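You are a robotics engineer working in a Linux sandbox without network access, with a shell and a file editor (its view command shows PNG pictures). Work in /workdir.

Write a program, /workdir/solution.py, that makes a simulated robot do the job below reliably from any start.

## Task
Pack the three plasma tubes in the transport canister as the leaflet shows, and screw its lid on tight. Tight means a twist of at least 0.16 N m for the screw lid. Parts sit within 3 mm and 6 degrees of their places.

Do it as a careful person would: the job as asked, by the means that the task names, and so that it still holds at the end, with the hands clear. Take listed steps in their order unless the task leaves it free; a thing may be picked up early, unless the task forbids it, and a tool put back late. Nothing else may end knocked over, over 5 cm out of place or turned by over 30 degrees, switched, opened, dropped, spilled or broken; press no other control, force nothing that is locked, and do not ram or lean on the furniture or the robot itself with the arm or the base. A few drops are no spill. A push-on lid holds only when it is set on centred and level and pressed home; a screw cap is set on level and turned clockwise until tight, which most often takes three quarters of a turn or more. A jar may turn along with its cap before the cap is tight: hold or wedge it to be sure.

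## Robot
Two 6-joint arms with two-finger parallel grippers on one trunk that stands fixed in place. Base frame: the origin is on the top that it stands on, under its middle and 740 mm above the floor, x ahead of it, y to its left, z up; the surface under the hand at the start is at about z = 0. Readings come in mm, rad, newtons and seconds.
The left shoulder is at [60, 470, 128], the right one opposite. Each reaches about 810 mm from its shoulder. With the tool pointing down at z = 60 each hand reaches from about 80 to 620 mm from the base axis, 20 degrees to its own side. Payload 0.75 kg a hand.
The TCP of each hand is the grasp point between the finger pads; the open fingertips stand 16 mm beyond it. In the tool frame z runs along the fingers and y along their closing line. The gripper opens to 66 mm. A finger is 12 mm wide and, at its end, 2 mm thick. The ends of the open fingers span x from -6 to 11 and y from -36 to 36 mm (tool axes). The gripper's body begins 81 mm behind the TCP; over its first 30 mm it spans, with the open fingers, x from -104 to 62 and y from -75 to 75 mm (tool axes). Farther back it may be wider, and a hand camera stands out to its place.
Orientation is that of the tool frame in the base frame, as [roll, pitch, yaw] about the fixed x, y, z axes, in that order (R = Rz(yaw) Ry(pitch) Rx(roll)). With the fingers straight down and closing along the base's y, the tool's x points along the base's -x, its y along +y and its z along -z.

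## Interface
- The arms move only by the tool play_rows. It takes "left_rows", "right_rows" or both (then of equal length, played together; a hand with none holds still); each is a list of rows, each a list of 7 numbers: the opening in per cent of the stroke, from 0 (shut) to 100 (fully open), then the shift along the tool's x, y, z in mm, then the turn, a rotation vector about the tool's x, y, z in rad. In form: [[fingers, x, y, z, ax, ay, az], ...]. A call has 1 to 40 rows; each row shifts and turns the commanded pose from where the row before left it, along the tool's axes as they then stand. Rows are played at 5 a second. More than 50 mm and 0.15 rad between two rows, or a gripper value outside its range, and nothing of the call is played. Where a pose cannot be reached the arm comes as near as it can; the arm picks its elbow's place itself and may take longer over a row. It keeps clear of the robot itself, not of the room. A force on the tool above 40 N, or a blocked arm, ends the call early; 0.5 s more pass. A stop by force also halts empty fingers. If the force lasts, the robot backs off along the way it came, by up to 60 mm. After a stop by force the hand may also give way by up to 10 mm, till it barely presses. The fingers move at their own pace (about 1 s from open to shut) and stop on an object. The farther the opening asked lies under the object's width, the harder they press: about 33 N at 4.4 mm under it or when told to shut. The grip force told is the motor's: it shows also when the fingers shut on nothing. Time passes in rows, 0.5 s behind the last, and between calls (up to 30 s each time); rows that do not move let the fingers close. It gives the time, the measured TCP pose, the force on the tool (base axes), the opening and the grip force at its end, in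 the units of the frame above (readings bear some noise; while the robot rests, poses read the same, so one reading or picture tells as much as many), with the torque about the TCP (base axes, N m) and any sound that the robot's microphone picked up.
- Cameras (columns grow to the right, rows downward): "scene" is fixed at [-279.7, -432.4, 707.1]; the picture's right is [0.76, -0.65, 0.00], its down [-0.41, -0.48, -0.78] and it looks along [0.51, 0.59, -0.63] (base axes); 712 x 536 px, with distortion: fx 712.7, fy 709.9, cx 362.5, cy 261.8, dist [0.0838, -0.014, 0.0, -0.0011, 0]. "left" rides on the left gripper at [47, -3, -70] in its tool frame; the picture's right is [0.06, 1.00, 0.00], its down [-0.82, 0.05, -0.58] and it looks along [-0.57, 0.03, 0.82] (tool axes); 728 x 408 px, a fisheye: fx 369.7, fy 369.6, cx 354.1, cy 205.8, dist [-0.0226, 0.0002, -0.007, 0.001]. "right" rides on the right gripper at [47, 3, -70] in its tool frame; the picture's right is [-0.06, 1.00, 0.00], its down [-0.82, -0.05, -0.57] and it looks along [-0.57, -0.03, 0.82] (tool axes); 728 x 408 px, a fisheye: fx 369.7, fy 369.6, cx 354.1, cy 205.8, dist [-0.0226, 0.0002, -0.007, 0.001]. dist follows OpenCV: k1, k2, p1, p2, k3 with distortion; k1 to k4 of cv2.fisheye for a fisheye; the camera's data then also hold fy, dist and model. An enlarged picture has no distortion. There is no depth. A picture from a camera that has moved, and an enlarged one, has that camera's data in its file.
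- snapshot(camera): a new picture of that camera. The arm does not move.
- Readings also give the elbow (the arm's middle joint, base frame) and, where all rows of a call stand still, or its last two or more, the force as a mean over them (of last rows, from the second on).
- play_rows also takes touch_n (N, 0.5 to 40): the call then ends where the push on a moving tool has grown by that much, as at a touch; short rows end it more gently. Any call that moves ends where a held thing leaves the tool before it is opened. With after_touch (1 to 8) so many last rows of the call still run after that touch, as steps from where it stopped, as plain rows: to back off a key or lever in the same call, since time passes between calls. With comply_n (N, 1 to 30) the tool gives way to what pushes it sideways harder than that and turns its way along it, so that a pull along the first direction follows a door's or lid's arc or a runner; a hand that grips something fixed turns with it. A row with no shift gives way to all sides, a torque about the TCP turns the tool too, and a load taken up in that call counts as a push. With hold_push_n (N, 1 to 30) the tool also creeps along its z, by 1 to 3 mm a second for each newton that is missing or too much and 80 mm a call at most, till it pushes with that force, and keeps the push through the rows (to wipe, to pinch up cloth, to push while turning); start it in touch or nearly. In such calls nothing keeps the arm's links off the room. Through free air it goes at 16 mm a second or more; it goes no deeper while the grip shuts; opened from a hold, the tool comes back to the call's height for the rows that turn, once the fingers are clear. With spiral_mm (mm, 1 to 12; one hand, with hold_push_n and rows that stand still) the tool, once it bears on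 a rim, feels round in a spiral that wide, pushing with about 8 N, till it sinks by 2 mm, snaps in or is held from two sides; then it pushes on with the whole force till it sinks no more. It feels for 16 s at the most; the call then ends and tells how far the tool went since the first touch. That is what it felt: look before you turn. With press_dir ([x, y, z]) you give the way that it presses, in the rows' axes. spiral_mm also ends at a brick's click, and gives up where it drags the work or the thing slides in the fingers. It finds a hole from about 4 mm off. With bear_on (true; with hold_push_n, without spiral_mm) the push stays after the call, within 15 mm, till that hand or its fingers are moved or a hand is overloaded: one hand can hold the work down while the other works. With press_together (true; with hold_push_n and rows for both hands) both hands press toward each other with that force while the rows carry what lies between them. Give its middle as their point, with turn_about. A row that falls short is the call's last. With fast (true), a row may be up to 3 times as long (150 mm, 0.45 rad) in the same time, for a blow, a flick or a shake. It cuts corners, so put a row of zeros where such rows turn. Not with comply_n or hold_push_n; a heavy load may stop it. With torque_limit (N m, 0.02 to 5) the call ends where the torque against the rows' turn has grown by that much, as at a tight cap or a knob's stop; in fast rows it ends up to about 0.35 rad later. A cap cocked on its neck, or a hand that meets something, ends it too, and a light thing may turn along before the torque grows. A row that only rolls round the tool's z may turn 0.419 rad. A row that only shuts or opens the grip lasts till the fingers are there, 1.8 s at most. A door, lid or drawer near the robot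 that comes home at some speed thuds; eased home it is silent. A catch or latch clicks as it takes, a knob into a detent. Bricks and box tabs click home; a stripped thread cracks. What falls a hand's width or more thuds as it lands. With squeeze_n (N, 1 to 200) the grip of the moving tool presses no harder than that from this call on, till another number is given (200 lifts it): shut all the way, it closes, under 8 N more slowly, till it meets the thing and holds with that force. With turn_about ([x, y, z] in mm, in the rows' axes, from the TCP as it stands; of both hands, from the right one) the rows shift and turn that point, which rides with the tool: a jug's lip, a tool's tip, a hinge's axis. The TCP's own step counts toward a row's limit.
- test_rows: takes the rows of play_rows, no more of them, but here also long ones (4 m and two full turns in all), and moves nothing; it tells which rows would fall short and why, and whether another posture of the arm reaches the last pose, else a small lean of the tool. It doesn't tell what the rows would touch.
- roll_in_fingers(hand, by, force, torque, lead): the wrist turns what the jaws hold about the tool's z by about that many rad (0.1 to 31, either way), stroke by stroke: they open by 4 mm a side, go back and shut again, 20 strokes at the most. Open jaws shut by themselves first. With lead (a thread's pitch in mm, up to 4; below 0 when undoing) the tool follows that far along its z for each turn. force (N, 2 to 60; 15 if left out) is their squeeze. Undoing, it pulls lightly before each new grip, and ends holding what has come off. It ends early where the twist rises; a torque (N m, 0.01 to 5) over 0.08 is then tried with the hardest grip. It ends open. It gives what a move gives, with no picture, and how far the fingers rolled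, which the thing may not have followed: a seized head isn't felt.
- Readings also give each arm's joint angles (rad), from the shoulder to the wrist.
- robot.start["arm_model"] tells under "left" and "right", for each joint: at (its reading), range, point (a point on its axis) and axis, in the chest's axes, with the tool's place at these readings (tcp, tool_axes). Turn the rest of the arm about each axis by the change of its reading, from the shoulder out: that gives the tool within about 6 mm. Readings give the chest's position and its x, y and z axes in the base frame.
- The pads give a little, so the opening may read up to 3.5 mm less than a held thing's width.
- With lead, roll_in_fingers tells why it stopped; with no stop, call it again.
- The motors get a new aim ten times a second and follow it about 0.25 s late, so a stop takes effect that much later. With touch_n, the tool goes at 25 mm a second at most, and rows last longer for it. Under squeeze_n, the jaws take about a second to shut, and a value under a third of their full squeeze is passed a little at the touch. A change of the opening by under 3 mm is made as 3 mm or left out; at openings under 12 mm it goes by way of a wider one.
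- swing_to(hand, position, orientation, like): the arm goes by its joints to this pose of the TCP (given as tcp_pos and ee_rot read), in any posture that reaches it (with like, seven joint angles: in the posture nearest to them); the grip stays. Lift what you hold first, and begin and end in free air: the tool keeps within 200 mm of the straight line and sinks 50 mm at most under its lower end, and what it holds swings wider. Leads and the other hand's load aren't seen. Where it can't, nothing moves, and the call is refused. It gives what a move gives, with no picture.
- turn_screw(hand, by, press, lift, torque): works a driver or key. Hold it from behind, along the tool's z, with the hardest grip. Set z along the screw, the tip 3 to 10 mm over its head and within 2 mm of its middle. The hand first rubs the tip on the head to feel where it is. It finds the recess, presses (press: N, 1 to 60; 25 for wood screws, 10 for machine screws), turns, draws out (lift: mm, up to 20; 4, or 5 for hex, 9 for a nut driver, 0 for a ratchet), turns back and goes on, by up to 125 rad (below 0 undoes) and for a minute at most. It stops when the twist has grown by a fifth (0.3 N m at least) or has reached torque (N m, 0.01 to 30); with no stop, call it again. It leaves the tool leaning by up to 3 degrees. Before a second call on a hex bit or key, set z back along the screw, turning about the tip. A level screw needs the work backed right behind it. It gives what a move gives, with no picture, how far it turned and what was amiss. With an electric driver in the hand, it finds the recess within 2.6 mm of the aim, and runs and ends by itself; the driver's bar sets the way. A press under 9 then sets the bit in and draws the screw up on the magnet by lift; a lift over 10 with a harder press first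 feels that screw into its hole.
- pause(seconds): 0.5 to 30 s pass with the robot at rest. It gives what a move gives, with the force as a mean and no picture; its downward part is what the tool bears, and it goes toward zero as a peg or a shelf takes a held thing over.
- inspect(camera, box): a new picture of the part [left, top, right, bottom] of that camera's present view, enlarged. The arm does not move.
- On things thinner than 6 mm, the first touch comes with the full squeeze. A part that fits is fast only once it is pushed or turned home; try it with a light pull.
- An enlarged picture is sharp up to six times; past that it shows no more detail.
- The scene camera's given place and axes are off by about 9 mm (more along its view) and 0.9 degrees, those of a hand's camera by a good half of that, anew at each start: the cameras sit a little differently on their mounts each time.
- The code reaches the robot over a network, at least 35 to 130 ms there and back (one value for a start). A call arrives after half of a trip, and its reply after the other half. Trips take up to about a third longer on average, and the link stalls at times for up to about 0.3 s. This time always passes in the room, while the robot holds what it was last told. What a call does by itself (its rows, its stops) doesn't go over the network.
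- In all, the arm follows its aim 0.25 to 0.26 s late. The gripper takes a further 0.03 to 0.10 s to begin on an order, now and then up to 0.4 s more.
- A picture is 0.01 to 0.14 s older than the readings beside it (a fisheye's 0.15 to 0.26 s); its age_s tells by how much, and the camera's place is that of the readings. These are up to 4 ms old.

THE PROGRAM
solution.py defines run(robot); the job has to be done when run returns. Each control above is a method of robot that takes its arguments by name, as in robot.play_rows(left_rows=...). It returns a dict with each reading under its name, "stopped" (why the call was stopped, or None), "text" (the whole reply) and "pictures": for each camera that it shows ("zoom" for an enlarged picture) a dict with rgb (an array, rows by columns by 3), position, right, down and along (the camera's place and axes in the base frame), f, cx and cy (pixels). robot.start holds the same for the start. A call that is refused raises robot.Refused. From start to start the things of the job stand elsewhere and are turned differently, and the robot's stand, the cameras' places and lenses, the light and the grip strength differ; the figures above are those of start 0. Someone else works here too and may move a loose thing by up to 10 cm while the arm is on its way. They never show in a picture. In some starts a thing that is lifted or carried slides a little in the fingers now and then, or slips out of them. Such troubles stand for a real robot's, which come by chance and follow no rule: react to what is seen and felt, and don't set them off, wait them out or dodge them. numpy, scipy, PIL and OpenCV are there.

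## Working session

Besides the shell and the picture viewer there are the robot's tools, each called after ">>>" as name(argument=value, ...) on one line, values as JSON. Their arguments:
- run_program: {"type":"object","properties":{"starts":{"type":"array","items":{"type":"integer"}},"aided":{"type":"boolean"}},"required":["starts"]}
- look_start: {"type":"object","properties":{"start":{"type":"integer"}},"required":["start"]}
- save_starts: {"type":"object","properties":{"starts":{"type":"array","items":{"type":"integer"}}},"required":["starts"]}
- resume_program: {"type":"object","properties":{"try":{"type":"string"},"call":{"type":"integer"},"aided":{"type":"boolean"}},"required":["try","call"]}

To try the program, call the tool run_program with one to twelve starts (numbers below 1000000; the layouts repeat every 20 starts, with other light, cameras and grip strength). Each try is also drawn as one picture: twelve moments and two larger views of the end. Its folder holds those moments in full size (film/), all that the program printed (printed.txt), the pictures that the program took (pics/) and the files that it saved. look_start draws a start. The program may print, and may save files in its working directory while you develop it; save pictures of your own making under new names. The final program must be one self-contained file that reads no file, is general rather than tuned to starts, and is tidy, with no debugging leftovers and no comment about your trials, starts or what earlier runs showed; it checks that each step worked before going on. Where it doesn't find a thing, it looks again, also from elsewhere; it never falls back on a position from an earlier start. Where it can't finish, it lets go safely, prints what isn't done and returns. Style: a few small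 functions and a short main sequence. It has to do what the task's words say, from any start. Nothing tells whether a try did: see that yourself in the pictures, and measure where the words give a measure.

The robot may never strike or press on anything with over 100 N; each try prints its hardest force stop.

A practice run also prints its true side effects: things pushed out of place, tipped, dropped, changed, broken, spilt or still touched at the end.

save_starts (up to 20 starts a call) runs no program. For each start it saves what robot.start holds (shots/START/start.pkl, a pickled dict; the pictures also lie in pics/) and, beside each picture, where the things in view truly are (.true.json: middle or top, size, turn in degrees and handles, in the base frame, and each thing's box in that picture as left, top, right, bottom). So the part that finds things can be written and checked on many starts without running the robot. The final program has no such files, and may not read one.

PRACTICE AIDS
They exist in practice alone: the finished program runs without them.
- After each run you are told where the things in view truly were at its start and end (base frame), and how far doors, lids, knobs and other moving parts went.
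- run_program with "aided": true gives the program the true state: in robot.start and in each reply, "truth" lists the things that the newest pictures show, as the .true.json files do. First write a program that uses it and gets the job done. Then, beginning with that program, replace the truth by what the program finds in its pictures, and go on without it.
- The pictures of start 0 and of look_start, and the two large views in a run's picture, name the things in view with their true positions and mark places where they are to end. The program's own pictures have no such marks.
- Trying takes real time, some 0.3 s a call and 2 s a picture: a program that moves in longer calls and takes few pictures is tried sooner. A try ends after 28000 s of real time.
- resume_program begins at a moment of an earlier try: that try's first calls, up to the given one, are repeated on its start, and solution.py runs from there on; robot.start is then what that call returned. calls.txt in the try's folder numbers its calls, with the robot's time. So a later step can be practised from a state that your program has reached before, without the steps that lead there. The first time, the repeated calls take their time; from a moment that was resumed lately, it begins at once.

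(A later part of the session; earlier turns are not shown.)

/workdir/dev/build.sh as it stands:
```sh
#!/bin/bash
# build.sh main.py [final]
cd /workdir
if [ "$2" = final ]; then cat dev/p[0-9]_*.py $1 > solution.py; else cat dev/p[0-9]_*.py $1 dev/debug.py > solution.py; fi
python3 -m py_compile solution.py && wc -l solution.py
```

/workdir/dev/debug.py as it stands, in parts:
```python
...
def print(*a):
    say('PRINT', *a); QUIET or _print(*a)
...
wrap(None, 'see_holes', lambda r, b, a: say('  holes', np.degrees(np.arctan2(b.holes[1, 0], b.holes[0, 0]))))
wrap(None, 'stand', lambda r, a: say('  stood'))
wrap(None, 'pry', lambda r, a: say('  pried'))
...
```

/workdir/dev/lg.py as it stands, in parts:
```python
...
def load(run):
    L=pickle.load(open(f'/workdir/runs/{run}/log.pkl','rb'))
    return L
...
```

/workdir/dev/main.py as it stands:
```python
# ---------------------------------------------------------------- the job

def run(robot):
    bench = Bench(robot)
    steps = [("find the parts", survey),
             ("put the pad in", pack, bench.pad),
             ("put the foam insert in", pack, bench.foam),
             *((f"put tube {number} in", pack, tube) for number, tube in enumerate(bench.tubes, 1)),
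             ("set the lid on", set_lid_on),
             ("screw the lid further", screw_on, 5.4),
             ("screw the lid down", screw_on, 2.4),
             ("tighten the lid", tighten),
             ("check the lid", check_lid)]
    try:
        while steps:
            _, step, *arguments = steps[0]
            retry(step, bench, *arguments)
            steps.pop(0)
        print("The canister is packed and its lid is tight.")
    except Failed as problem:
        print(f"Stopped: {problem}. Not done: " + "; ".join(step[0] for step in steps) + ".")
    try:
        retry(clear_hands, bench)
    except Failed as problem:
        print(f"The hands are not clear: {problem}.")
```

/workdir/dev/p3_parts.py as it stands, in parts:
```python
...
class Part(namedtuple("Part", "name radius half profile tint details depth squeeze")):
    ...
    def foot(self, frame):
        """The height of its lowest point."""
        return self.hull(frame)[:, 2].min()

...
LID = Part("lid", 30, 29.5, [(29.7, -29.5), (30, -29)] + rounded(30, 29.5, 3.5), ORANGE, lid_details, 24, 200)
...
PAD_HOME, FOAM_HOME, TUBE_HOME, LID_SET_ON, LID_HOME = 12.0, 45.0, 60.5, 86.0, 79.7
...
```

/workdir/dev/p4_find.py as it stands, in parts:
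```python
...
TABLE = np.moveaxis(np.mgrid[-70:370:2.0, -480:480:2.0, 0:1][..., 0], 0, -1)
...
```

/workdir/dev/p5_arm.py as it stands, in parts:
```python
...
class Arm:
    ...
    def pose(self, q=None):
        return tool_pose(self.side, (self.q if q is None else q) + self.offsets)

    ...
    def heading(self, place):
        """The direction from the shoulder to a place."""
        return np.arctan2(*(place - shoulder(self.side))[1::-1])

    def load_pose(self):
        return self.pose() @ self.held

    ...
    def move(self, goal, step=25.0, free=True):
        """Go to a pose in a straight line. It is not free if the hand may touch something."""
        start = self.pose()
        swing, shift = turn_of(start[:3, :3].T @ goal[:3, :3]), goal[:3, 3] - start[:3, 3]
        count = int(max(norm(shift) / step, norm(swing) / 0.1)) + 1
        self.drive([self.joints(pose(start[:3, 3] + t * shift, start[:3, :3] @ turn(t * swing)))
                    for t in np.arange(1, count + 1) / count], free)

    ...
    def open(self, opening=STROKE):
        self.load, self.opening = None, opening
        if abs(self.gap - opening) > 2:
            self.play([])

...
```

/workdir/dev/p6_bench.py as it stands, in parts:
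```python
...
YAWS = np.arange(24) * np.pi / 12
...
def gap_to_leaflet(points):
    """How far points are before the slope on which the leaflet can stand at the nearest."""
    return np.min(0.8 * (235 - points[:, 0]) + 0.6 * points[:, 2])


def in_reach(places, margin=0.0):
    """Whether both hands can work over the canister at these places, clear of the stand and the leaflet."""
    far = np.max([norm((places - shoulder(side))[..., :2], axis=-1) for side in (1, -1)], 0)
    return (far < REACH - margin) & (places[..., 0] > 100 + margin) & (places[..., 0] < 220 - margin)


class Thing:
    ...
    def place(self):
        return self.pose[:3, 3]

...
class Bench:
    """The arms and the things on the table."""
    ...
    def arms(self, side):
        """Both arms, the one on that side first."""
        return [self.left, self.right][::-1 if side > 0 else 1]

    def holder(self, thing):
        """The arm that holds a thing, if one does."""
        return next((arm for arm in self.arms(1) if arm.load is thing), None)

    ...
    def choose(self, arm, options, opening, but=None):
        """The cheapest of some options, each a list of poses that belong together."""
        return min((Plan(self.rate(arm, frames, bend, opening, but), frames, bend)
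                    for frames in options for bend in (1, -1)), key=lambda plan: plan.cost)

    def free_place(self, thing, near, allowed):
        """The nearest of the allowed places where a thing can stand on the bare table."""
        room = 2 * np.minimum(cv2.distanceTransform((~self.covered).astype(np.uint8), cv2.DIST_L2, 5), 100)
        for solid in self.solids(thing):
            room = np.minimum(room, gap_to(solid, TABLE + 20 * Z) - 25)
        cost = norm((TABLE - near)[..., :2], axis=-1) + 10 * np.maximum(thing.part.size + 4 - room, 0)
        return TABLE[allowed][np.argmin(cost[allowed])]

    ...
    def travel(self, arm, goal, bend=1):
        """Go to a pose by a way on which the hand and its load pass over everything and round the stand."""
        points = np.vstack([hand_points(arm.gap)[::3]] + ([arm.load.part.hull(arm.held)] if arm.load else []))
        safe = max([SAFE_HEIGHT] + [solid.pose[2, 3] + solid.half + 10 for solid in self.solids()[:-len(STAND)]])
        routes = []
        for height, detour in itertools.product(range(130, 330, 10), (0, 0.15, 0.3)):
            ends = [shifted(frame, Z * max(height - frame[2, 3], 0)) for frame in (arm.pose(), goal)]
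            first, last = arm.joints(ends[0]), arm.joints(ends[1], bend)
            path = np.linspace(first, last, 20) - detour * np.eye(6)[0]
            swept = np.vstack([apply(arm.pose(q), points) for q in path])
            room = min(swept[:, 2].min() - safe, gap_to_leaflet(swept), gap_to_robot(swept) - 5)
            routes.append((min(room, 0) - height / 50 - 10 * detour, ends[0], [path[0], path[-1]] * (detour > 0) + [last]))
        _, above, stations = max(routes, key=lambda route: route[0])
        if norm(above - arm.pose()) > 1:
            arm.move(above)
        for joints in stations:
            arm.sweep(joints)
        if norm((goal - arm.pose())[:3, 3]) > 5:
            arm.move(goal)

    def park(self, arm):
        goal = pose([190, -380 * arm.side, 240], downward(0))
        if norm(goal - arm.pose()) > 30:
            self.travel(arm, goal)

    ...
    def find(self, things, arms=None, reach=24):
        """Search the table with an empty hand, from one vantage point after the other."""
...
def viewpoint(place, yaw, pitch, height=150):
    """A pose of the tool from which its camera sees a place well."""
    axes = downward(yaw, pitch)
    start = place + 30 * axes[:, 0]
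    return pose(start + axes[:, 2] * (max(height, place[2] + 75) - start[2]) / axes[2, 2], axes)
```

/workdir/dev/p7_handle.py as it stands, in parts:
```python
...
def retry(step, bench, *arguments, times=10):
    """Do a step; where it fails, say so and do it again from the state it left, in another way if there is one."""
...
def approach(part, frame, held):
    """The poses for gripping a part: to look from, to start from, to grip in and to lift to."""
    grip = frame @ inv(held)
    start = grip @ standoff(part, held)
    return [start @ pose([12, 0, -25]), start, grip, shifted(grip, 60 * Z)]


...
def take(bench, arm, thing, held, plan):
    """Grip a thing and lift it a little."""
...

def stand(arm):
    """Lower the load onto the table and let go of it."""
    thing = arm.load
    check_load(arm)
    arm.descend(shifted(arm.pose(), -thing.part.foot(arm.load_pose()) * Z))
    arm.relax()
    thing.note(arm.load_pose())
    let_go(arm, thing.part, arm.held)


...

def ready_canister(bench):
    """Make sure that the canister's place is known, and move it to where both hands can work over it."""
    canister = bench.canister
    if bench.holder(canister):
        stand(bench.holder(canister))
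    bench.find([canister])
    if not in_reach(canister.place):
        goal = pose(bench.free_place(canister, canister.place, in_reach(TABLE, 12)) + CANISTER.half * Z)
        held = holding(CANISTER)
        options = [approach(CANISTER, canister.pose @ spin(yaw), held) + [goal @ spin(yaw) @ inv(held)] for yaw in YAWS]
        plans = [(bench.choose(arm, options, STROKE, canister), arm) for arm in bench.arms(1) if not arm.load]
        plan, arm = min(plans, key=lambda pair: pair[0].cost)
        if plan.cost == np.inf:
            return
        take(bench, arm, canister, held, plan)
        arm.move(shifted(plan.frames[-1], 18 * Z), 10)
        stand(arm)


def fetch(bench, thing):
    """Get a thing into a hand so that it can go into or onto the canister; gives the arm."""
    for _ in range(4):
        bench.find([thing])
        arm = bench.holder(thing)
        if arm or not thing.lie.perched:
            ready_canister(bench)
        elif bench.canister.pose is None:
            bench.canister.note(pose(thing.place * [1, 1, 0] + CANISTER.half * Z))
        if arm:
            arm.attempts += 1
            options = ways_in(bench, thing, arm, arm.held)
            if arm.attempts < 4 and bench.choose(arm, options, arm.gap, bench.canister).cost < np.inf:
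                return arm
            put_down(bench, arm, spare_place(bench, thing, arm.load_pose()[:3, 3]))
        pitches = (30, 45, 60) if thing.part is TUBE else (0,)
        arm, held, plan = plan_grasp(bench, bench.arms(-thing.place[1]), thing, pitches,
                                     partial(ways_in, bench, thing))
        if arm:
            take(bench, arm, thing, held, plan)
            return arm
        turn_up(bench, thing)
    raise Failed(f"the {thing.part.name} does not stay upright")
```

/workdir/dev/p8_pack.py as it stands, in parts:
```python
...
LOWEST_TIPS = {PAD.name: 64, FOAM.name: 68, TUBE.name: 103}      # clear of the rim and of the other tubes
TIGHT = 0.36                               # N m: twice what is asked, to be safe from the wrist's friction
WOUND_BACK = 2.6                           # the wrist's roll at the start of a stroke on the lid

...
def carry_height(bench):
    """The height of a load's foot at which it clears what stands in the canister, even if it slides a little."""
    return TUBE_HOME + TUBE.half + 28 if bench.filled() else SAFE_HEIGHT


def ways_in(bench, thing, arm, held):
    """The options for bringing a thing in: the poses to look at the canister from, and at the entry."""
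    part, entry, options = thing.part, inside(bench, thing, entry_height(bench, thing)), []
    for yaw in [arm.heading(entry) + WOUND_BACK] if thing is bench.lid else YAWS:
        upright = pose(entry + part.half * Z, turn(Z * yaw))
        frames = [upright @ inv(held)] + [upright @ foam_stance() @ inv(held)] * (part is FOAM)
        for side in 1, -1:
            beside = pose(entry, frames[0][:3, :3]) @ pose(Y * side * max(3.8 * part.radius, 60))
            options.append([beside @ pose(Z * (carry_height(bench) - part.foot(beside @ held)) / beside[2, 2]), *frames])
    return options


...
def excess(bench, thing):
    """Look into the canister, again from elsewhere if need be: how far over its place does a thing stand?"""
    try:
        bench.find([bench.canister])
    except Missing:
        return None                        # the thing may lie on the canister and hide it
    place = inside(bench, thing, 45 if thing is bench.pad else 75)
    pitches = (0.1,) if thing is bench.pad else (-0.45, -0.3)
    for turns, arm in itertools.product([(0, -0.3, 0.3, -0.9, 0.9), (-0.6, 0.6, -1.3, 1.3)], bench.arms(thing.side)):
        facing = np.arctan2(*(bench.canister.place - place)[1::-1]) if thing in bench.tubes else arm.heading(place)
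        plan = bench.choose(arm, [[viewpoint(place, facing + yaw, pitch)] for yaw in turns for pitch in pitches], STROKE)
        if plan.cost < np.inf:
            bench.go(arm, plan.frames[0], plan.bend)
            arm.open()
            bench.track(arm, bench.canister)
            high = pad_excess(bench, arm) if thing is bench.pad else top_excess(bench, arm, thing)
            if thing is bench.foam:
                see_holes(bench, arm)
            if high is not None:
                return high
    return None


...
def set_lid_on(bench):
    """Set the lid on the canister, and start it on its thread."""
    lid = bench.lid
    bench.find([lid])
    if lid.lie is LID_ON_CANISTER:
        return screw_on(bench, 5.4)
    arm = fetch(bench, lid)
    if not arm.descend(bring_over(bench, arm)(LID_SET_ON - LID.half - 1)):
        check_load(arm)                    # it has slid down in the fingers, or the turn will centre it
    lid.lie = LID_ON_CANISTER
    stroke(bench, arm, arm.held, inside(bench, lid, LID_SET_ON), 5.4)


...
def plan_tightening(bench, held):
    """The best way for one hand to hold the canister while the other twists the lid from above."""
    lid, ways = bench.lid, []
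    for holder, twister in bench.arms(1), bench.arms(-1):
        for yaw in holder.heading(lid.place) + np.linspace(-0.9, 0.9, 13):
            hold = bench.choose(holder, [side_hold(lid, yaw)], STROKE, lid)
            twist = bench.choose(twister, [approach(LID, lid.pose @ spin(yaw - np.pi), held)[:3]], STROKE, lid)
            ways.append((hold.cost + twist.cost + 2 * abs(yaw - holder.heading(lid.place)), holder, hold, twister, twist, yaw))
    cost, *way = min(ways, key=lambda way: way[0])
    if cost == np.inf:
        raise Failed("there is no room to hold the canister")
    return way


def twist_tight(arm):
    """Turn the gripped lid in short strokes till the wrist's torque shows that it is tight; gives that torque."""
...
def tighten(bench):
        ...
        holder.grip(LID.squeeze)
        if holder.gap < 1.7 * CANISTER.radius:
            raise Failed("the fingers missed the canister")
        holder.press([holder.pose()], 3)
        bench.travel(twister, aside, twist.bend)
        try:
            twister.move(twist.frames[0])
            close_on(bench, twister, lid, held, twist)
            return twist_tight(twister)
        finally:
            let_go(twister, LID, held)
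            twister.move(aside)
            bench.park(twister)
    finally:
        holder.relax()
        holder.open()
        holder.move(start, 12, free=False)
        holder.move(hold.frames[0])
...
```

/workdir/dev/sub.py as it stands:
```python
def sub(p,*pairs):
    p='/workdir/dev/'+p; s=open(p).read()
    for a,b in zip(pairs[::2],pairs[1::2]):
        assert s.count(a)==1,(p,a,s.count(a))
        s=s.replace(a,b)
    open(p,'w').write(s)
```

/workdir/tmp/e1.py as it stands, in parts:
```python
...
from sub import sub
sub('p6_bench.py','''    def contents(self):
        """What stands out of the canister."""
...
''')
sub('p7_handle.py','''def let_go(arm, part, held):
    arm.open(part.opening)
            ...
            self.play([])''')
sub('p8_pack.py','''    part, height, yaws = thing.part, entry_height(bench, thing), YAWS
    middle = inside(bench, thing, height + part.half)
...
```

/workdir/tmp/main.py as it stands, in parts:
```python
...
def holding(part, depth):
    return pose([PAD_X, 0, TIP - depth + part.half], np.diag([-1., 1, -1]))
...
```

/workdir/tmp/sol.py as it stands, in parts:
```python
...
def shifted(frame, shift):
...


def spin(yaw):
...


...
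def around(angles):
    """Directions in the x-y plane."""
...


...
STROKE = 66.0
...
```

```bash
cd /workdir/dev && python3 - <<'E'
from sub import sub
sub('p6_bench.py', '''            routes.append((min(room, 0) - height / 50 - 10 * detour, ends[0], [path[0], path[-1]] * (detour > 0) + [last]))
''', '''            stations = [path[0], path[-1], last] if detour else [last]
            routes.append((min(room, 0) - height / 50 - 10 * detour, ends[0], stations))
''',
'''    """How far points are before the slope on which the leaflet can stand at the nearest."""''',
'''    """How far points are from the sloping zone at the back of the table that is kept free for the leaflet."""''')
sub('p8_pack.py', '''            options.append([beside @ pose(Z * (carry_height(bench) - part.foot(beside @ held)) / beside[2, 2]), *frames])
''', '''            rise = carry_height(bench) - part.foot(beside @ held)
            options.append([beside @ pose(Z * rise / beside[2, 2]), *frames])
''',
'''        plan = bench.choose(arm, [[viewpoint(place, facing + yaw, pitch)] for yaw in turns for pitch in pitches], STROKE)
''', '''        options = [[viewpoint(place, facing + yaw, pitch)] for yaw in turns for pitch in pitches]
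        plan = bench.choose(arm, options, STROKE)
''',
'''        for yaw in holder.heading(lid.place) + np.linspace(-0.9, 0.9, 13):
            hold =''', '''        for slant in np.linspace(-0.9, 0.9, 13):
            yaw = holder.heading(lid.place) + slant
            hold =''',
'''hold.cost + twist.cost + 2 * abs(yaw - holder.heading(lid.place)), holder''', '''hold.cost + twist.cost + 2 * abs(slant), holder''',
'''    bench.find([lid])
    holder, hold, twister''', '''    bring_in_reach(bench, lid, LID_HOME - LID.half, leeway=10)
    holder, hold, twister''',
'''            return twist_tight(twister)
''', '''            print(f"The lid has taken a twist of {twist_tight(twister):.2f} N m.")
''',
'''TIGHT = 0.36                               # N m: twice what is asked, to be safe from the wrist's friction
''','''TIGHT = 0.36                               # N m: well over the 0.16 asked, as the wrist's friction blurs the reading
''')
s=open('p7_handle.py').read()
a=s.index('def ready_canister(bench)'); b=s.index('def fetch(')
s=s[:a]+'''def bring_in_reach(bench, thing, level=0.0, leeway=0.0):
    """Find the canister and move it, if need be, to where both hands can work over it.

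    The thing to grip is the canister itself or its screwed-on lid, whose foot belongs at that level.
    """
    if bench.holder(thing):
        stand(bench.holder(thing), level)
    bench.find([thing])
    if in_reach(thing.place, -leeway):
        return
    part, held = thing.part, holding(thing.part)
    goal = pose(bench.free_place(thing, thing.place, in_reach(TABLE, 12)) + (level + part.half) * Z)
    options = [approach(part, thing.pose @ spin(yaw), held) + [goal @ spin(yaw) @ inv(held)] for yaw in YAWS]
    plans = [(bench.choose(arm, options, STROKE, thing), arm) for arm in bench.arms(1) if not arm.load]
    plan, arm = min(plans, key=lambda pair: pair[0].cost)
    if plan.cost < np.inf:
        take(bench, arm, thing, held, plan)
        arm.move(shifted(plan.frames[-1], 18 * Z), 10)
        stand(arm, level)


'''+s[b:]
open('p7_handle.py','w').write(s)
sub('p7_handle.py', '            ready_canister(bench)\n', '            bring_in_reach(bench, bench.canister)\n',
'''def stand(arm):
    """Lower the load onto the table and let go of it."""''', '''def stand(arm, level=0.0):
    """Lower the load till its foot is on the table, or at that level, and let go of it."""''',
'''-thing.part.foot(arm.load_pose()) * Z))''', '''(level - thing.part.foot(arm.load_pose())) * Z))''')
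sub('main.py', '("screw the lid down", screw_on, 2.4)', '("screw the lid down", screw_on, 1.8)')
E
grep -n "ready_canister" *.py | grep -v old; awk 'length>120{print FILENAME": "FNR": "length": "$0}' p[0-9]*.py main.py; cat inject2.py; cat main_lid.py | head -40
```

```text
main_lid.py:8:    ready_canister(bench)


# ---- development only: let a tube fall on its side once, to practise the recovery
def _inject(robot):
    rng = np.random.default_rng(int(abs(robot.start['left_tcp_pos'][0]) * 10) + SALT)
    plan = dict(skip=rng.integers(0, 3), done=False, n=0)
    def taken(r, bench, arm, thing, *a):
        if thing.part.name != 'tube' or plan['done']: return
        plan['n'] += 1
        if plan['n'] <= plan['skip']: return
        plan['done'] = True
        near = np.array([rng.uniform(80, 230), rng.uniform(-90, 130), 0])
        place = bench.free_place(thing, near, norm((TABLE - shoulder(arm.side))[..., :2], axis=-1) < 480)
        yaw = arm.heading(place) + rng.uniform(-1.5, 1.5)
        bench.go(arm, pose(place + 150 * Z, downward(yaw)))
        arm.move(pose(place + 105 * Z, downward(yaw, rng.choice([-0.5, 0.5]))))
        say('DROP at', arm.load_pose()[:3, 3])
        arm.opening = min(arm.gap + 8, 66); load, arm.load = arm.load, None; arm.play([]); arm.move(shifted(arm.pose(), 40 * Z)); arm.load = load; arm.opening = 0.0; arm.play([])
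    wrap(None, 'take', taken)
_run2 = run
def run(robot):
    _inject(robot); _run2(robot)
def run(robot):
    bench = Bench(robot)
    seed = int(abs(robot.start['left_tcp_pos'][0]) * 10 + abs(robot.start['right_tcp_pos'][1]) * 10)
    rng = np.random.default_rng(seed)
    off = rng.choice([2.5, 4, 5.5]) * around(np.array(rng.uniform(0, 6.28)))
    survey(bench)
    lid = bench.lid
    ready_canister(bench)
    arm = fetch(bench, lid)
    at = bring_over(bench, arm)
    arm.settle(shifted(at(66), off))
    goal = shifted(at(LID_SET_ON - LID.half - 1), off)
    ok = arm.descend(goal)
    print('off', off, norm(off), 'descended', ok, (arm.pose() - goal)[:3, 3])
    lid.lie, lid.lies = LID_ON_CANISTER, (LID_ON_CANISTER,)
    stroke(bench, arm, arm.held, inside(bench, lid, LID_SET_ON) + off, 5.4)
    for step, *a in (screw_on, 5.4), (screw_on, 2.4), (tighten,), (check_lid,):
        retry(step, bench, *a, times=2)
```

```bash
cd /workdir/dev && cat > main_moved.py <<'E'
def shove(bench):
    seed = int(abs(bench.left.robot.start['left_tcp_pos'][0]) * 10)
    rng = np.random.default_rng(seed)
    lid, held = bench.lid, holding(LID)
    bench.find([lid]); old = lid.pose.copy()
    near = lid.place + 90 * around(np.array(rng.choice([-1, 1]) * np.pi / 2 + rng.uniform(-0.9, 0.9)))
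    ok = ~in_reach(TABLE, -15) & (norm((TABLE - lid.place)[..., :2], axis=-1) < 100) & (TABLE[..., 0] > 70) & (TABLE[..., 0] < 250)
    goal = pose(bench.free_place(lid, near, ok) + LID_HOME * Z)
    options = [approach(LID, lid.pose @ spin(yaw), held) + [goal @ spin(yaw) @ inv(held)] for yaw in YAWS]
    plan, arm = min([(bench.choose(arm, options, STROKE, lid), arm) for arm in bench.arms(1)], key=lambda pair: pair[0].cost)
    take(bench, arm, lid, held, plan)
    arm.move(shifted(plan.frames[-1], 18 * Z), 10)
    stand(arm, LID_HOME - LID.half)
    print('shoved from', old[:3, 3].round(), 'to', lid.place.round())
    bench.park(arm)
    lid.pose = old


def run(robot):
    bench = Bench(robot)
    for step, *a in (survey,), (set_lid_on,), (screw_on, 5.4), (screw_on, 1.8), (shove,), (tighten,), (check_lid,), (clear_hands,):
        retry(step, bench, *a, times=5)
E
cd .. && dev/build.sh dev/main_moved.py
```

```text
1743 solution.py
```

>>> run_program(starts=[0,2,5,9,13,18], aided=true)

```text
start 0: the program ran to its end; ended at 442 s after 199 calls; force stops 0; side effects: none; picture: runs/047_start0/film.png
truly, at the start (base frame, mm): transport canister middle [179.0, 17.0, 31.0], turned -112.0 degrees; absorbent pad middle [112.0, 249.0, 18.0], turned -91.0 degrees; foam insert middle [262.0, 267.0, 25.0], turned 132.0 degrees; plasma tube middle [110.0, 179.0, 51.0], turned -91.0 degrees; plasma tube middle [150.0, 178.0, 51.0], turned -91.0 degrees; plasma tube middle [190.0, 177.0, 51.0], turned -91.0 degrees; screw lid middle [245.0, -232.0, 30.0], turned 177.0 degrees; canister leaflet middle [429.0, -20.0, 133.0], turned -111.0 degrees; lid board middle [142.0, -187.0, 7.0], turned -99.0 degrees; tube board middle [146.0, 218.0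, 19.0], turned -91.0 degrees
truly, at the end (base frame, mm): transport canister middle [192.0, -76.0, 31.0], turned -132.0 degrees; absorbent pad middle [112.0, 249.0, 18.0], turned -91.0 degrees; foam insert middle [262.0, 267.0, 25.0], turned 132.0 degrees; plasma tube middle [110.0, 179.0, 51.0], turned -91.0 degrees; plasma tube middle [150.0, 178.0, 51.0], turned -91.0 degrees; plasma tube middle [190.0, 177.0, 51.0], turned -91.0 degrees; screw lid middle [192.0, -76.0, 80.0], turned 87.0 degrees; lid board middle [142.0, -187.0, 7.0], turned -99.0 degrees; canister leaflet middle [447.0, -13.0, 133.0], turned -108.0 degrees; tube board middle [146.0, 218.0, 19.0], turned -91.0 degrees
CRASH ne 1698, in new
    r = old(*a, **k)
  File "solution.py", line 1074, in retry
    return step(bench, *arguments)
  File "solution.py", line 1648, in shove
    stand(arm, LID_HOME - LID.half)
    ~~~~~^^^^^^^^^^^^^^^^^^^^^^^^^^
  File "solution.py", line 1699, in new
    if after: after(r, *a, **k)
              ~~~~~^^^^^^^^^^^^
TypeError: <lambda>() takes 2 positional arguments but 3 were given

start 2: the program ran to its end; ended at 187 s after 88 calls; force stops 0; side effects: none; picture: runs/047_start2/film.png
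truly, at the start (base frame, mm): transport canister middle [100.0, -89.0, 31.0], turned -127.0 degrees; absorbent pad middle [43.0, 230.0, 18.0], turned 20.0 degrees; foam insert middle [175.0, 271.0, 30.0], turned -48.0 degrees; plasma tube middle [88.0, 131.0, 51.0], turned -87.0 degrees; plasma tube middle [128.0, 134.0, 51.0], turned -87.0 degrees; plasma tube middle [168.0, 136.0, 51.0], turned -87.0 degrees; screw lid middle [131.0, -206.0, 34.0], turned -111.0 degrees; canister leaflet middle [355.0, -152.0, 133.0], turned -84.0 degrees; tube board middle [121.0, 173.0, 19.0], turned -87.0 degrees; lid board middle [51.0, -278.0, 7.0], turned -78.0 degrees
truly, at the end (base frame, mm): transport canister middle [103.0, -35.0, 31.0], turned -128.0 degrees; absorbent pad middle [43.0, 230.0, 18.0], turned 20.0 degrees; foam insert middle [175.0, 271.0, 30.0], turned -48.0 degrees; plasma tube middle [88.0, 131.0, 51.0], turned -87.0 degrees; plasma tube middle [128.0, 134.0, 51.0], turned -87.0 degrees; plasma tube middle [168.0, 136.0, 51.0], turned -87.0 degrees; screw lid middle [131.0, -206.0, 34.0], turned -111.0 degrees; tube board middle [121.0, 173.0, 19.0], turned -87.0 degrees; lid board middle [51.0, -278.0, 7.0], turned -78.0 degrees; canister leaflet middle [355.0, -152.0, 133.0], turned -84.0 degrees
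CRASH , lid)
  File "solution.py", line 1291, in fetch
    bring_in_reach(bench, bench.canister)
    ~~~~~~~~~~~~~~^^^^^^^^^^^^^^^^^^^^^^^
  File "solution.py", line 1282, in bring_in_reach
    stand(arm, level)
    ~~~~~^^^^^^^^^^^^
  File "solution.py", line 1699, in new
    if after: after(r, *a, **k)
              ~~~~~^^^^^^^^^^^^
TypeError: <lambda>() takes 2 positional arguments but 3 were given

start 5: the program ran to its end; ended at 305 s after 137 calls; force stops 0; side effects: none; picture: runs/047_start5/film.png
truly, at the start (base frame, mm): transport canister middle [112.0, -29.0, 31.0], turned -83.0 degrees; absorbent pad middle [55.0, 135.0, 15.0], turned 136.0 degrees; foam insert middle [173.0, 279.0, 25.0], turned 34.0 degrees; plasma tube middle [112.0, 108.0, 51.0], turned -96.0 degrees; plasma tube middle [151.0, 104.0, 51.0], turned -96.0 degrees; plasma tube middle [191.0, 100.0, 51.0], turned -96.0 degrees; screw lid middle [78.0, -293.0, 37.0], turned -110.0 degrees; canister leaflet middle [380.0, 60.0, 133.0], turned -91.0 degrees; tube board middle [151.0, 144.0, 19.0], turned -96.0 degrees; lid board middle [29.0, -246.0, 7.0], turned -81.0 degrees
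truly, at the end (base frame, mm): transport canister middle [76.0, -112.0, 31.0], turned -108.0 degrees; absorbent pad middle [55.0, 135.0, 15.0], turned 136.0 degrees; foam insert middle [173.0, 279.0, 25.0], turned 34.0 degrees; plasma tube middle [112.0, 108.0, 51.0], turned -96.0 degrees; plasma tube middle [151.0, 104.0, 51.0], turned -96.0 degrees; plasma tube middle [191.0, 100.0, 51.0], turned -96.0 degrees; screw lid middle [76.0, -112.0, 80.0], turned 8.0 degrees; lid board middle [29.0, -246.0, 7.0], turned -81.0 degrees; tube board middle [151.0, 144.0, 19.0], turned -96.0 degrees; canister leaflet middle [380.0, 60.0, 133.0], turned -91.0 degrees
CRASH ne 1698, in new
    r = old(*a, **k)
  File "solution.py", line 1074, in retry
    return step(bench, *arguments)
  File "solution.py", line 1648, in shove
    stand(arm, LID_HOME - LID.half)
    ~~~~~^^^^^^^^^^^^^^^^^^^^^^^^^^
  File "solution.py", line 1699, in new
    if after: after(r, *a, **k)
              ~~~~~^^^^^^^^^^^^
TypeError: <lambda>() takes 2 positional arguments but 3 were given

start 9: the program ran to its end; ended at 334 s after 156 calls; force stops 0; side effects: none; picture: runs/047_start9/film.png
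truly, at the start (base frame, mm): transport canister middle [193.0, -27.0, 31.0], turned -59.0 degrees; absorbent pad middle [131.0, 274.0, 16.0], turned -120.0 degrees; foam insert middle [206.0, 262.0, 32.0], turned 123.0 degrees; plasma tube middle [55.0, 168.0, 51.0], turned -104.0 degrees; plasma tube middle [94.0, 159.0, 51.0], turned -104.0 degrees; plasma tube middle [133.0, 149.0, 51.0], turned -104.0 degrees; screw lid middle [97.0, -212.0, 35.0], turned 167.0 degrees; canister leaflet middle [411.0, 51.0, 133.0], turned -80.0 degrees; lid board middle [180.0, -197.0, 7.0], turned -118.0 degrees; tube board middle [99.0, 199.0, 19.0], turned -104.0 degrees
truly, at the end (base frame, mm): transport canister middle [191.0, 65.0, 31.0], turned -78.0 degrees; absorbent pad middle [131.0, 274.0, 16.0], turned -120.0 degrees; foam insert middle [206.0, 262.0, 32.0], turned 123.0 degrees; plasma tube middle [55.0, 168.0, 51.0], turned -104.0 degrees; plasma tube middle [94.0, 159.0, 51.0], turned -104.0 degrees; plasma tube middle [133.0, 149.0, 51.0], turned -104.0 degrees; screw lid middle [191.0, 65.0, 80.0], turned 21.0 degrees; tube board middle [99.0, 199.0, 19.0], turned -104.0 degrees; canister leaflet middle [411.0, 51.0, 133.0], turned -80.0 degrees; lid board middle [180.0, -197.0, 7.0], turned -118.0 degrees
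CRASH ne 1698, in new
    r = old(*a, **k)
  File "solution.py", line 1074, in retry
    return step(bench, *arguments)
  File "solution.py", line 1648, in shove
    stand(arm, LID_HOME - LID.half)
    ~~~~~^^^^^^^^^^^^^^^^^^^^^^^^^^
  File "solution.py", line 1699, in new
    if after: after(r, *a, **k)
              ~~~~~^^^^^^^^^^^^
TypeError: <lambda>() takes 2 positional arguments but 3 were given

start 13: the program ran to its end; ended at 210 s after 94 calls; force stops 0; side effects: none; picture: runs/047_start13/film.png
truly, at the start (base frame, mm): transport canister middle [170.0, 76.0, 31.0], turned -75.0 degrees; absorbent pad middle [165.0, 334.0, 17.0], turned 12.0 degrees; foam insert middle [242.0, 364.0, 30.0], turned -2.0 degrees; plasma tube middle [163.0, 212.0, 51.0], turned -79.0 degrees; plasma tube middle [202.0, 220.0, 51.0], turned -79.0 degrees; plasma tube middle [241.0, 227.0, 51.0], turned -79.0 degrees; screw lid middle [142.0, -159.0, 38.0], turned -58.0 degrees; tube board middle [190.0, 258.0, 19.0], turned -79.0 degrees; lid board middle [203.0, -122.0, 7.0], turned -70.0 degrees
truly, at the end (base frame, mm): transport canister middle [157.0, 26.0, 31.0], turned -76.0 degrees; absorbent pad middle [165.0, 334.0, 17.0], turned 12.0 degrees; foam insert middle [242.0, 364.0, 30.0], turned -2.0 degrees; plasma tube middle [163.0, 212.0, 51.0], turned -79.0 degrees; plasma tube middle [202.0, 220.0, 51.0], turned -79.0 degrees; plasma tube middle [241.0, 227.0, 51.0], turned -79.0 degrees; screw lid middle [142.0, -159.0, 38.0], turned -58.0 degrees; lid board middle [203.0, -122.0, 7.0], turned -70.0 degrees; tube board middle [190.0, 258.0, 19.0], turned -79.0 degrees; canister leaflet middle [425.0, -22.0, 133.0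], turned -84.0 degrees
CRASH , lid)
  File "solution.py", line 1291, in fetch
    bring_in_reach(bench, bench.canister)
    ~~~~~~~~~~~~~~^^^^^^^^^^^^^^^^^^^^^^^
  File "solution.py", line 1282, in bring_in_reach
    stand(arm, level)
    ~~~~~^^^^^^^^^^^^
  File "solution.py", line 1699, in new
    if after: after(r, *a, **k)
              ~~~~~^^^^^^^^^^^^
TypeError: <lambda>() takes 2 positional arguments but 3 were given

start 18: the program ran to its end; ended at 215 s after 93 calls; force stops 0; side effects: none; picture: runs/047_start18/film.png
truly, at the start (base frame, mm): transport canister middle [146.0, 54.0, 31.0], turned -119.0 degrees; absorbent pad middle [106.0, 338.0, 17.0], turned -115.0 degrees; foam insert middle [208.0, 324.0, 30.0], turned -13.0 degrees; plasma tube middle [63.0, 220.0, 51.0], turned -90.0 degrees; plasma tube middle [103.0, 220.0, 51.0], turned -90.0 degrees; plasma tube middle [143.0, 220.0, 51.0], turned -90.0 degrees; screw lid middle [103.0, -133.0, 41.0], turned -116.0 degrees; tube board middle [98.0, 260.0, 19.0], turned -90.0 degrees
truly, at the end (base frame, mm): transport canister middle [139.0, 33.0, 31.0], turned -120.0 degrees; absorbent pad middle [106.0, 338.0, 17.0], turned -115.0 degrees; foam insert middle [208.0, 324.0, 30.0], turned -13.0 degrees; plasma tube middle [63.0, 220.0, 51.0], turned -90.0 degrees; plasma tube middle [103.0, 220.0, 51.0], turned -90.0 degrees; plasma tube middle [143.0, 220.0, 51.0], turned -90.0 degrees; screw lid middle [103.0, -133.0, 41.0], turned -116.0 degrees; lid board middle [55.0, -128.0, 7.0], turned -94.0 degrees; tube board middle [98.0, 260.0, 19.0], turned -90.0 degrees; canister leaflet middle [384.0, -32.0, 133.0], turned -80.0 degrees
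CRASH , lid)
  File "solution.py", line 1291, in fetch
    bring_in_reach(bench, bench.canister)
    ~~~~~~~~~~~~~~^^^^^^^^^^^^^^^^^^^^^^^
  File "solution.py", line 1282, in bring_in_reach
    stand(arm, level)
    ~~~~~^^^^^^^^^^^^
  File "solution.py", line 1699, in new
    if after: after(r, *a, **k)
              ~~~~~^^^^^^^^^^^^
TypeError: <lambda>() takes 2 positional arguments but 3 were given
```

```bash
cd /workdir && sed -i "s/wrap(None, 'stand', lambda r, a: /wrap(None, 'stand', lambda r, a, *k: /" dev/debug.py && cat > dev/leaf.py <<'E'
import pickle,sys,glob,numpy as np
for d in sys.argv[1:]:
    try: L=pickle.load(open(d+'/log.pkl','rb'))
    except Exception as e: continue
    last=None; lastn=None
    for i,e in enumerate(L):
        for t in e.get('truth') or []:
            if 'leaflet' in t['name']:
                c=np.array(t['centre'])
                if last is not None and np.linalg.norm(c-last)>1.5: print(d, 'between call', lastn, 'and', e['n'], 'p',i, e['step'], last, '->', c, t['yaw'])
                last,lastn=c,e['n']
E
python3 dev/leaf.py runs/047_start* runs/03[2-9]_start* runs/04[0-4]_start*
```

```text
runs/047_start0 between call 88 and 100 p 32 set_lid_on [429. -20. 133.] -> [447. -13. 133.] -108.0
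runs/032_start49 between call 85 and 94 p 34 pack [411.  51. 133.] -> [415.  51. 133.] -80.0
runs/032_start49 between call 94 and 101 p 35 pack [415.  51. 133.] -> [428.  50. 133.] -82.0
runs/033_start60 between call 263 and 274 p 64 set_lid_on [429. -20. 133.] -> [446. -14. 133.] -108.0
runs/033_start78 between call 115 and 124 p 37 pack [384. -32. 133.] -> [435. -37. 133.] -93.0
runs/033_start78 between call 124 and 135 p 38 pack [435. -37. 133.] -> [447. -44. 133.] -96.0
runs/036_start85 between call 300 and 303 p 82 set_lid_on [380.  60. 133.] -> [391.  58. 133.] -94.0
runs/036_start85 between call 348 and 352 p 101 set_lid_on [392.  57. 133.] -> [399.  58. 133.] -95.0
runs/036_start85 between call 387 and 391 p 117 set_lid_on [399.  58. 133.] -> [403.  58. 133.] -96.0
runs/036_start85 between call 430 and 434 p 135 set_lid_on [403.  58. 133.] -> [413.  57. 133.] -97.0
runs/038_start80 between call 229 and 240 p 61 set_lid_on [429. -20. 133.] -> [446. -14. 133.] -108.0
runs/038_start95 between call 232 and 237 p 60 set_lid_on [438. -18. 133.] -> [469. -11. 133.] -75.0
runs/038_start95 between call 237 and 248 p 61 set_lid_on [469. -11. 133.] -> [475.  -8. 133.] -75.0
runs/039_start80 between call 87 and 99 p 32 new [429. -20. 133.] -> [445. -14. 133.] -108.0
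runs/040_start1 between call 205 and 209 p 62 pack [383.  17. 133.] -> [395.   8. 133.] -96.0
runs/040_start18 between call 99 and 111 p 34 pack [384. -32. 133.] -> [435. -35. 133.] -93.0
runs/040_start18 between call 111 and 123 p 35 pack [435. -35. 133.] -> [448. -41. 133.] -97.0
runs/040_start20 between call 257 and 269 p 64 set_lid_on [429. -20. 133.] -> [448. -14. 133.] -107.0
runs/040_start20 between call 343 and 346 p 84 set_lid_on [448. -14. 133.] -> [453. -15. 133.] -106.0
runs/040_start20 between call 432 and 435 p 119 set_lid_on [453. -15. 133.] -> [457. -17. 133.] -105.0
runs/040_start22 between call 173 and 175 p 48 pack [ 355. -152.  133.] -> [ 357. -152.  133.] -84.0
runs/040_start22 between call 175 and 178 p 49 pack [ 357. -152.  133.] -> [ 357. -150.  133.] -85.0
runs/040_start22 between call 200 and 203 p 59 pack [ 357. -150.  133.] -> [ 385. -142.  133.] -89.0
runs/040_start24 between call 190 and 193 p 63 pack [368.  79. 133.] -> [386.  77. 133.] -95.0
runs/040_start24 between call 193 and 197 p 64 pack [386.  77. 133.] -> [395.  76. 133.] -96.0
runs/040_start24 between call 216 and 220 p 73 pack [395.  76. 133.] -> [425.  67. 133.] -88.0
runs/040_start25 between call 184 and 188 p 54 pack [380.  60. 133.] -> [395.  58. 133.] -95.0
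runs/040_start25 between call 188 and 192 p 55 pack [395.  58. 133.] -> [404.  56. 133.] -96.0
runs/041_start18 between call 103 and 111 p 34 pack [384. -32. 133.] -> [435. -33. 133.] -93.0
runs/041_start18 between call 111 and 123 p 35 pack [435. -33. 133.] -> [447. -39. 133.] -97.0
runs/041_start3 between call 261 and 272 p 63 set_lid_on [399.  15. 133.] -> [447.   2. 133.] -103.0
runs/041_start3 between call 272 and 282 p 64 set_lid_on [447.   2. 133.] -> [449.   2. 133.] -103.0
runs/042_start3 between call 346 and 350 p 96 trial [399.  15. 133.] -> [431.  11. 133.] -99.0
runs/042_start3 between call 455 and 459 p 139 trial [431.  11. 133.] -> [449.   6. 133.] -94.0
runs/043_start35 between call 309 and 314 p 79 set_lid_on [438. -18. 133.] -> [466. -16. 133.] -74.0
runs/043_start35 between call 314 and 322 p 80 set_lid_on [466. -16. 133.] -> [472. -13. 133.] -74.0
runs/044_start27 between call 360 and 364 p 103 pack [ 413. -137.  133.] -> [ 428. -140.  133.] -104.0
runs/044_start35 between call 338 and 342 p 86 set_lid_on [438. -18. 133.] -> [464. -15. 133.] -74.0
runs/044_start35 between call 342 and 350 p 87 set_lid_on [464. -15. 133.] -> [470. -11. 133.] -74.0
runs/044_start37 between call 209 and 227 p 55 pack [ 387. -147.  133.] -> [ 393. -146.  133.] -88.0
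runs/044_start37 between call 254 and 259 p 69 pack [ 393. -146.  133.] -> [ 410. -144.  133.] -90.0
runs/044_start37 between call 259 and 271 p 70 pack [ 410. -144.  133.] -> [ 421. -141.  133.] -92.0
```

```bash
cd /workdir && ls shots | head -50 | tr '\n' ' '; ls shots/0 shots/0/pics; python3 - <<'E'
import json,glob
for s in range(20):
    for f in sorted(glob.glob(f'shots/{s}/pics/*scene.true.json')):
        T=json.load(open(f)); T=T if isinstance(T,list) else T.get('things',T)
        for t in T:
            if 'leaflet' in t['name']: print(s,t)
E
grep -n "" runs/041_start18/say.txt | sed -n '/STEP pad pack/,/STEP foam/p' | cut -c1-200 | head -40
```

```text
0 1 10 11 12 13 14 15 16 17 18 19 2 20 21 22 23 24 25 26 27 28 29 3 30 31 32 33 34 35 36 37 38 39 4 5 6 7 8 9 shots/0:
pics
start.pkl

shots/0/pics:
000_left.json
000_left.png
000_left.true.json
000_right.json
000_right.png
000_right.true.json
000_scene.json
000_scene.png
000_scene.true.json
0 {'name': 'canister leaflet', 'centre': [429.0, -20.0, 133.0], 'size': [420.0, 193.0, 265.0], 'yaw': -111.0, 'tilt': 0, 'foot_top_z': [0.0, 265.0], 'box': [434, 65, 731, 430]}
1 {'name': 'canister leaflet', 'centre': [383.0, 17.0, 133.0], 'size': [420.0, 193.0, 265.0], 'yaw': -93.0, 'tilt': 0, 'foot_top_z': [0.0, 265.0], 'box': [386, 69, 689, 401]}
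2 {'name': 'canister leaflet', 'centre': [355.0, -152.0, 133.0], 'size': [420.0, 193.0, 265.0], 'yaw': -84.0, 'tilt': 0, 'foot_top_z': [0.0, 265.0], 'box': [210, 43, 411, 274]}
3 {'name': 'canister leaflet', 'centre': [399.0, 15.0, 133.0], 'size': [420.0, 193.0, 265.0], 'yaw': -106.0, 'tilt': 0, 'foot_top_z': [0.0, 265.0], 'box': [158, 76, 405, 303]}
4 {'name': 'canister leaflet', 'centre': [368.0, 79.0, 133.0], 'size': [420.0, 193.0, 265.0], 'yaw': -90.0, 'tilt': 0, 'foot_top_z': [0.0, 265.0], 'box': [-1, 69, 282, 392]}
5 {'name': 'canister leaflet', 'centre': [380.0, 60.0, 133.0], 'size': [420.0, 193.0, 265.0], 'yaw': -91.0, 'tilt': 0, 'foot_top_z': [0.0, 265.0], 'box': [-7, 114, 310, 413]}
6 {'name': 'canister leaflet', 'centre': [390.0, -61.0, 133.0], 'size': [420.0, 193.0, 265.0], 'yaw': -102.0, 'tilt': 0, 'foot_top_z': [0.0, 265.0], 'box': [56, 61, 327, 361]}
7 {'name': 'canister leaflet', 'centre': [413.0, -137.0, 133.0], 'size': [420.0, 193.0, 265.0], 'yaw': -104.0, 'tilt': 0, 'foot_top_z': [0.0, 265.0], 'box': [385, 65, 730, 378]}
8 {'name': 'canister leaflet', 'centre': [452.0, -41.0, 133.0], 'size': [420.0, 193.0, 265.0], 'yaw': -77.0, 'tilt': 0, 'foot_top_z': [0.0, 265.0], 'box': [375, 123, 644, 379]}
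9 {'name': 'canister leaflet', 'centre': [411.0, 51.0, 133.0], 'size': [420.0, 193.0, 265.0], 'yaw': -80.0, 'tilt': 0, 'foot_top_z': [0.0, 265.0], 'box': [391, 81, 627, 351]}
10 {'name': 'canister leaflet', 'centre': [401.0, -25.0, 133.0], 'size': [420.0, 193.0, 265.0], 'yaw': -96.0, 'tilt': 0, 'foot_top_z': [0.0, 265.0], 'box': [79, 59, 366, 345]}
11 {'name': 'canister leaflet', 'centre': [355.0, -45.0, 133.0], 'size': [420.0, 193.0, 265.0], 'yaw': -84.0, 'tilt': 0, 'foot_top_z': [0.0, 265.0], 'box': [236, 66, 468, 307]}
12 {'name': 'canister leaflet', 'centre': [447.0, -103.0, 133.0], 'size': [420.0, 193.0, 265.0], 'yaw': -85.0, 'tilt': 0, 'foot_top_z': [0.0, 265.0], 'box': [393, 106, 660, 348]}
15 {'name': 'canister leaflet', 'centre': [438.0, -18.0, 133.0], 'size': [420.0, 193.0, 265.0], 'yaw': -80.0, 'tilt': 0, 'foot_top_z': [0.0, 265.0], 'box': [380, 98, 650, 356]}
16 {'name': 'canister leaflet', 'centre': [383.0, -36.0, 133.0], 'size': [420.0, 193.0, 265.0], 'yaw': -96.0, 'tilt': 0, 'foot_top_z': [0.0, 265.0], 'box': [122, 62, 381, 307]}
17 {'name': 'canister leaflet', 'centre': [387.0, -147.0, 133.0], 'size': [420.0, 193.0, 265.0], 'yaw': -87.0, 'tilt': 0, 'foot_top_z': [0.0, 265.0], 'box': [12, 19, 319, 353]}
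19 {'name': 'canister leaflet', 'centre': [370.0, 83.0, 133.0], 'size': [420.0, 193.0, 265.0], 'yaw': -95.0, 'tilt': 0, 'foot_top_z': [0.0, 265.0], 'box': [409, 79, 664, 372]}
34:[75 p30 t176] STEP pad pack
35:[79 p31 t189]   see canister [148.7  58.   29.8] ax[0. 0. 1.] 0.98 1.00  T[146.0, 54.0, 31.0] t0 y-119.0
36:[88 p31 t205]   gripped left canister gap 51.90 cost 0.08 bend 1 off [ 0.35  0.11 -0.83] q [1.35 0.34 1.7  0.05 1.09 0.54]
37:[91 p32 t209]   load [ 3.5 -0.1 25.7] ax[-0.    0.01 -1.  ] 0.72 0.77 gap 51.90
38:[97 p32 t220]   stood
39:[103 p33 t232]   see pad [104.8 342.1  17. ] ax[-0.01  0.5   0.87] 0.99 1.00  T[106.0, 338.0, 17.0] t30 y-115.0
40:[106 p33 t240]   gripped left pad gap 42.90 cost 8.54 bend 1 off [ 1.73 -0.19  0.63] q [ 1.32 -0.26  2.62 -0.02  1.03 -0.21]
41:[111 p34 t252]   load [ 4.  -0.  14.6] ax[ 0.68  0.   -0.74] 1.00 0.80 gap 43.30
42:[118 p34 t265]   stood
43:[123 p35 t275]   see pad [216.7 258.1   7.9] ax[0.01 0.01 1.  ] 0.99 1.00  T[217.0, 253.0, 8.0] t0 y-53.0
44:[127 p35 t284]   gripped left pad gap 42.90 cost 3.70 bend 1 off [ 0.28 -0.1  -1.45] q [ 0.92 -0.02  2.36  0.07  0.79  0.09]
45:[132 p36 t294]   load [ 3.8 -0.  12.7] ax[ 0.01 -0.   -1.  ] 0.73 0.80 gap 42.90
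46:[133 p37 t294]   see canister [143.9  34.2  30.3] ax[-0.  0.  1.] 0.94 1.00  T[141.0, 31.0, 31.0] t0 y-119.0
47:[138 p37 t304]   hover [-0.44 -0.    5.48]
48:[139 p37 t305]   lowered [-0.74 -0.13 -1.14] [0.1, -2.6, 4.4]
49:[145 p38 t314]   see canister [144.9  35.8  29.9] ax[-0. -0.  1.] 0.98 1.00  T[141.0, 32.0, 31.0] t0 y-119.0
50:[146 p39 t314]   excess pad -4.00 T[141.0, 31.0, 12.0] t0 y-70.0
51:[146 p39 t314] STEP foam insert pack
```

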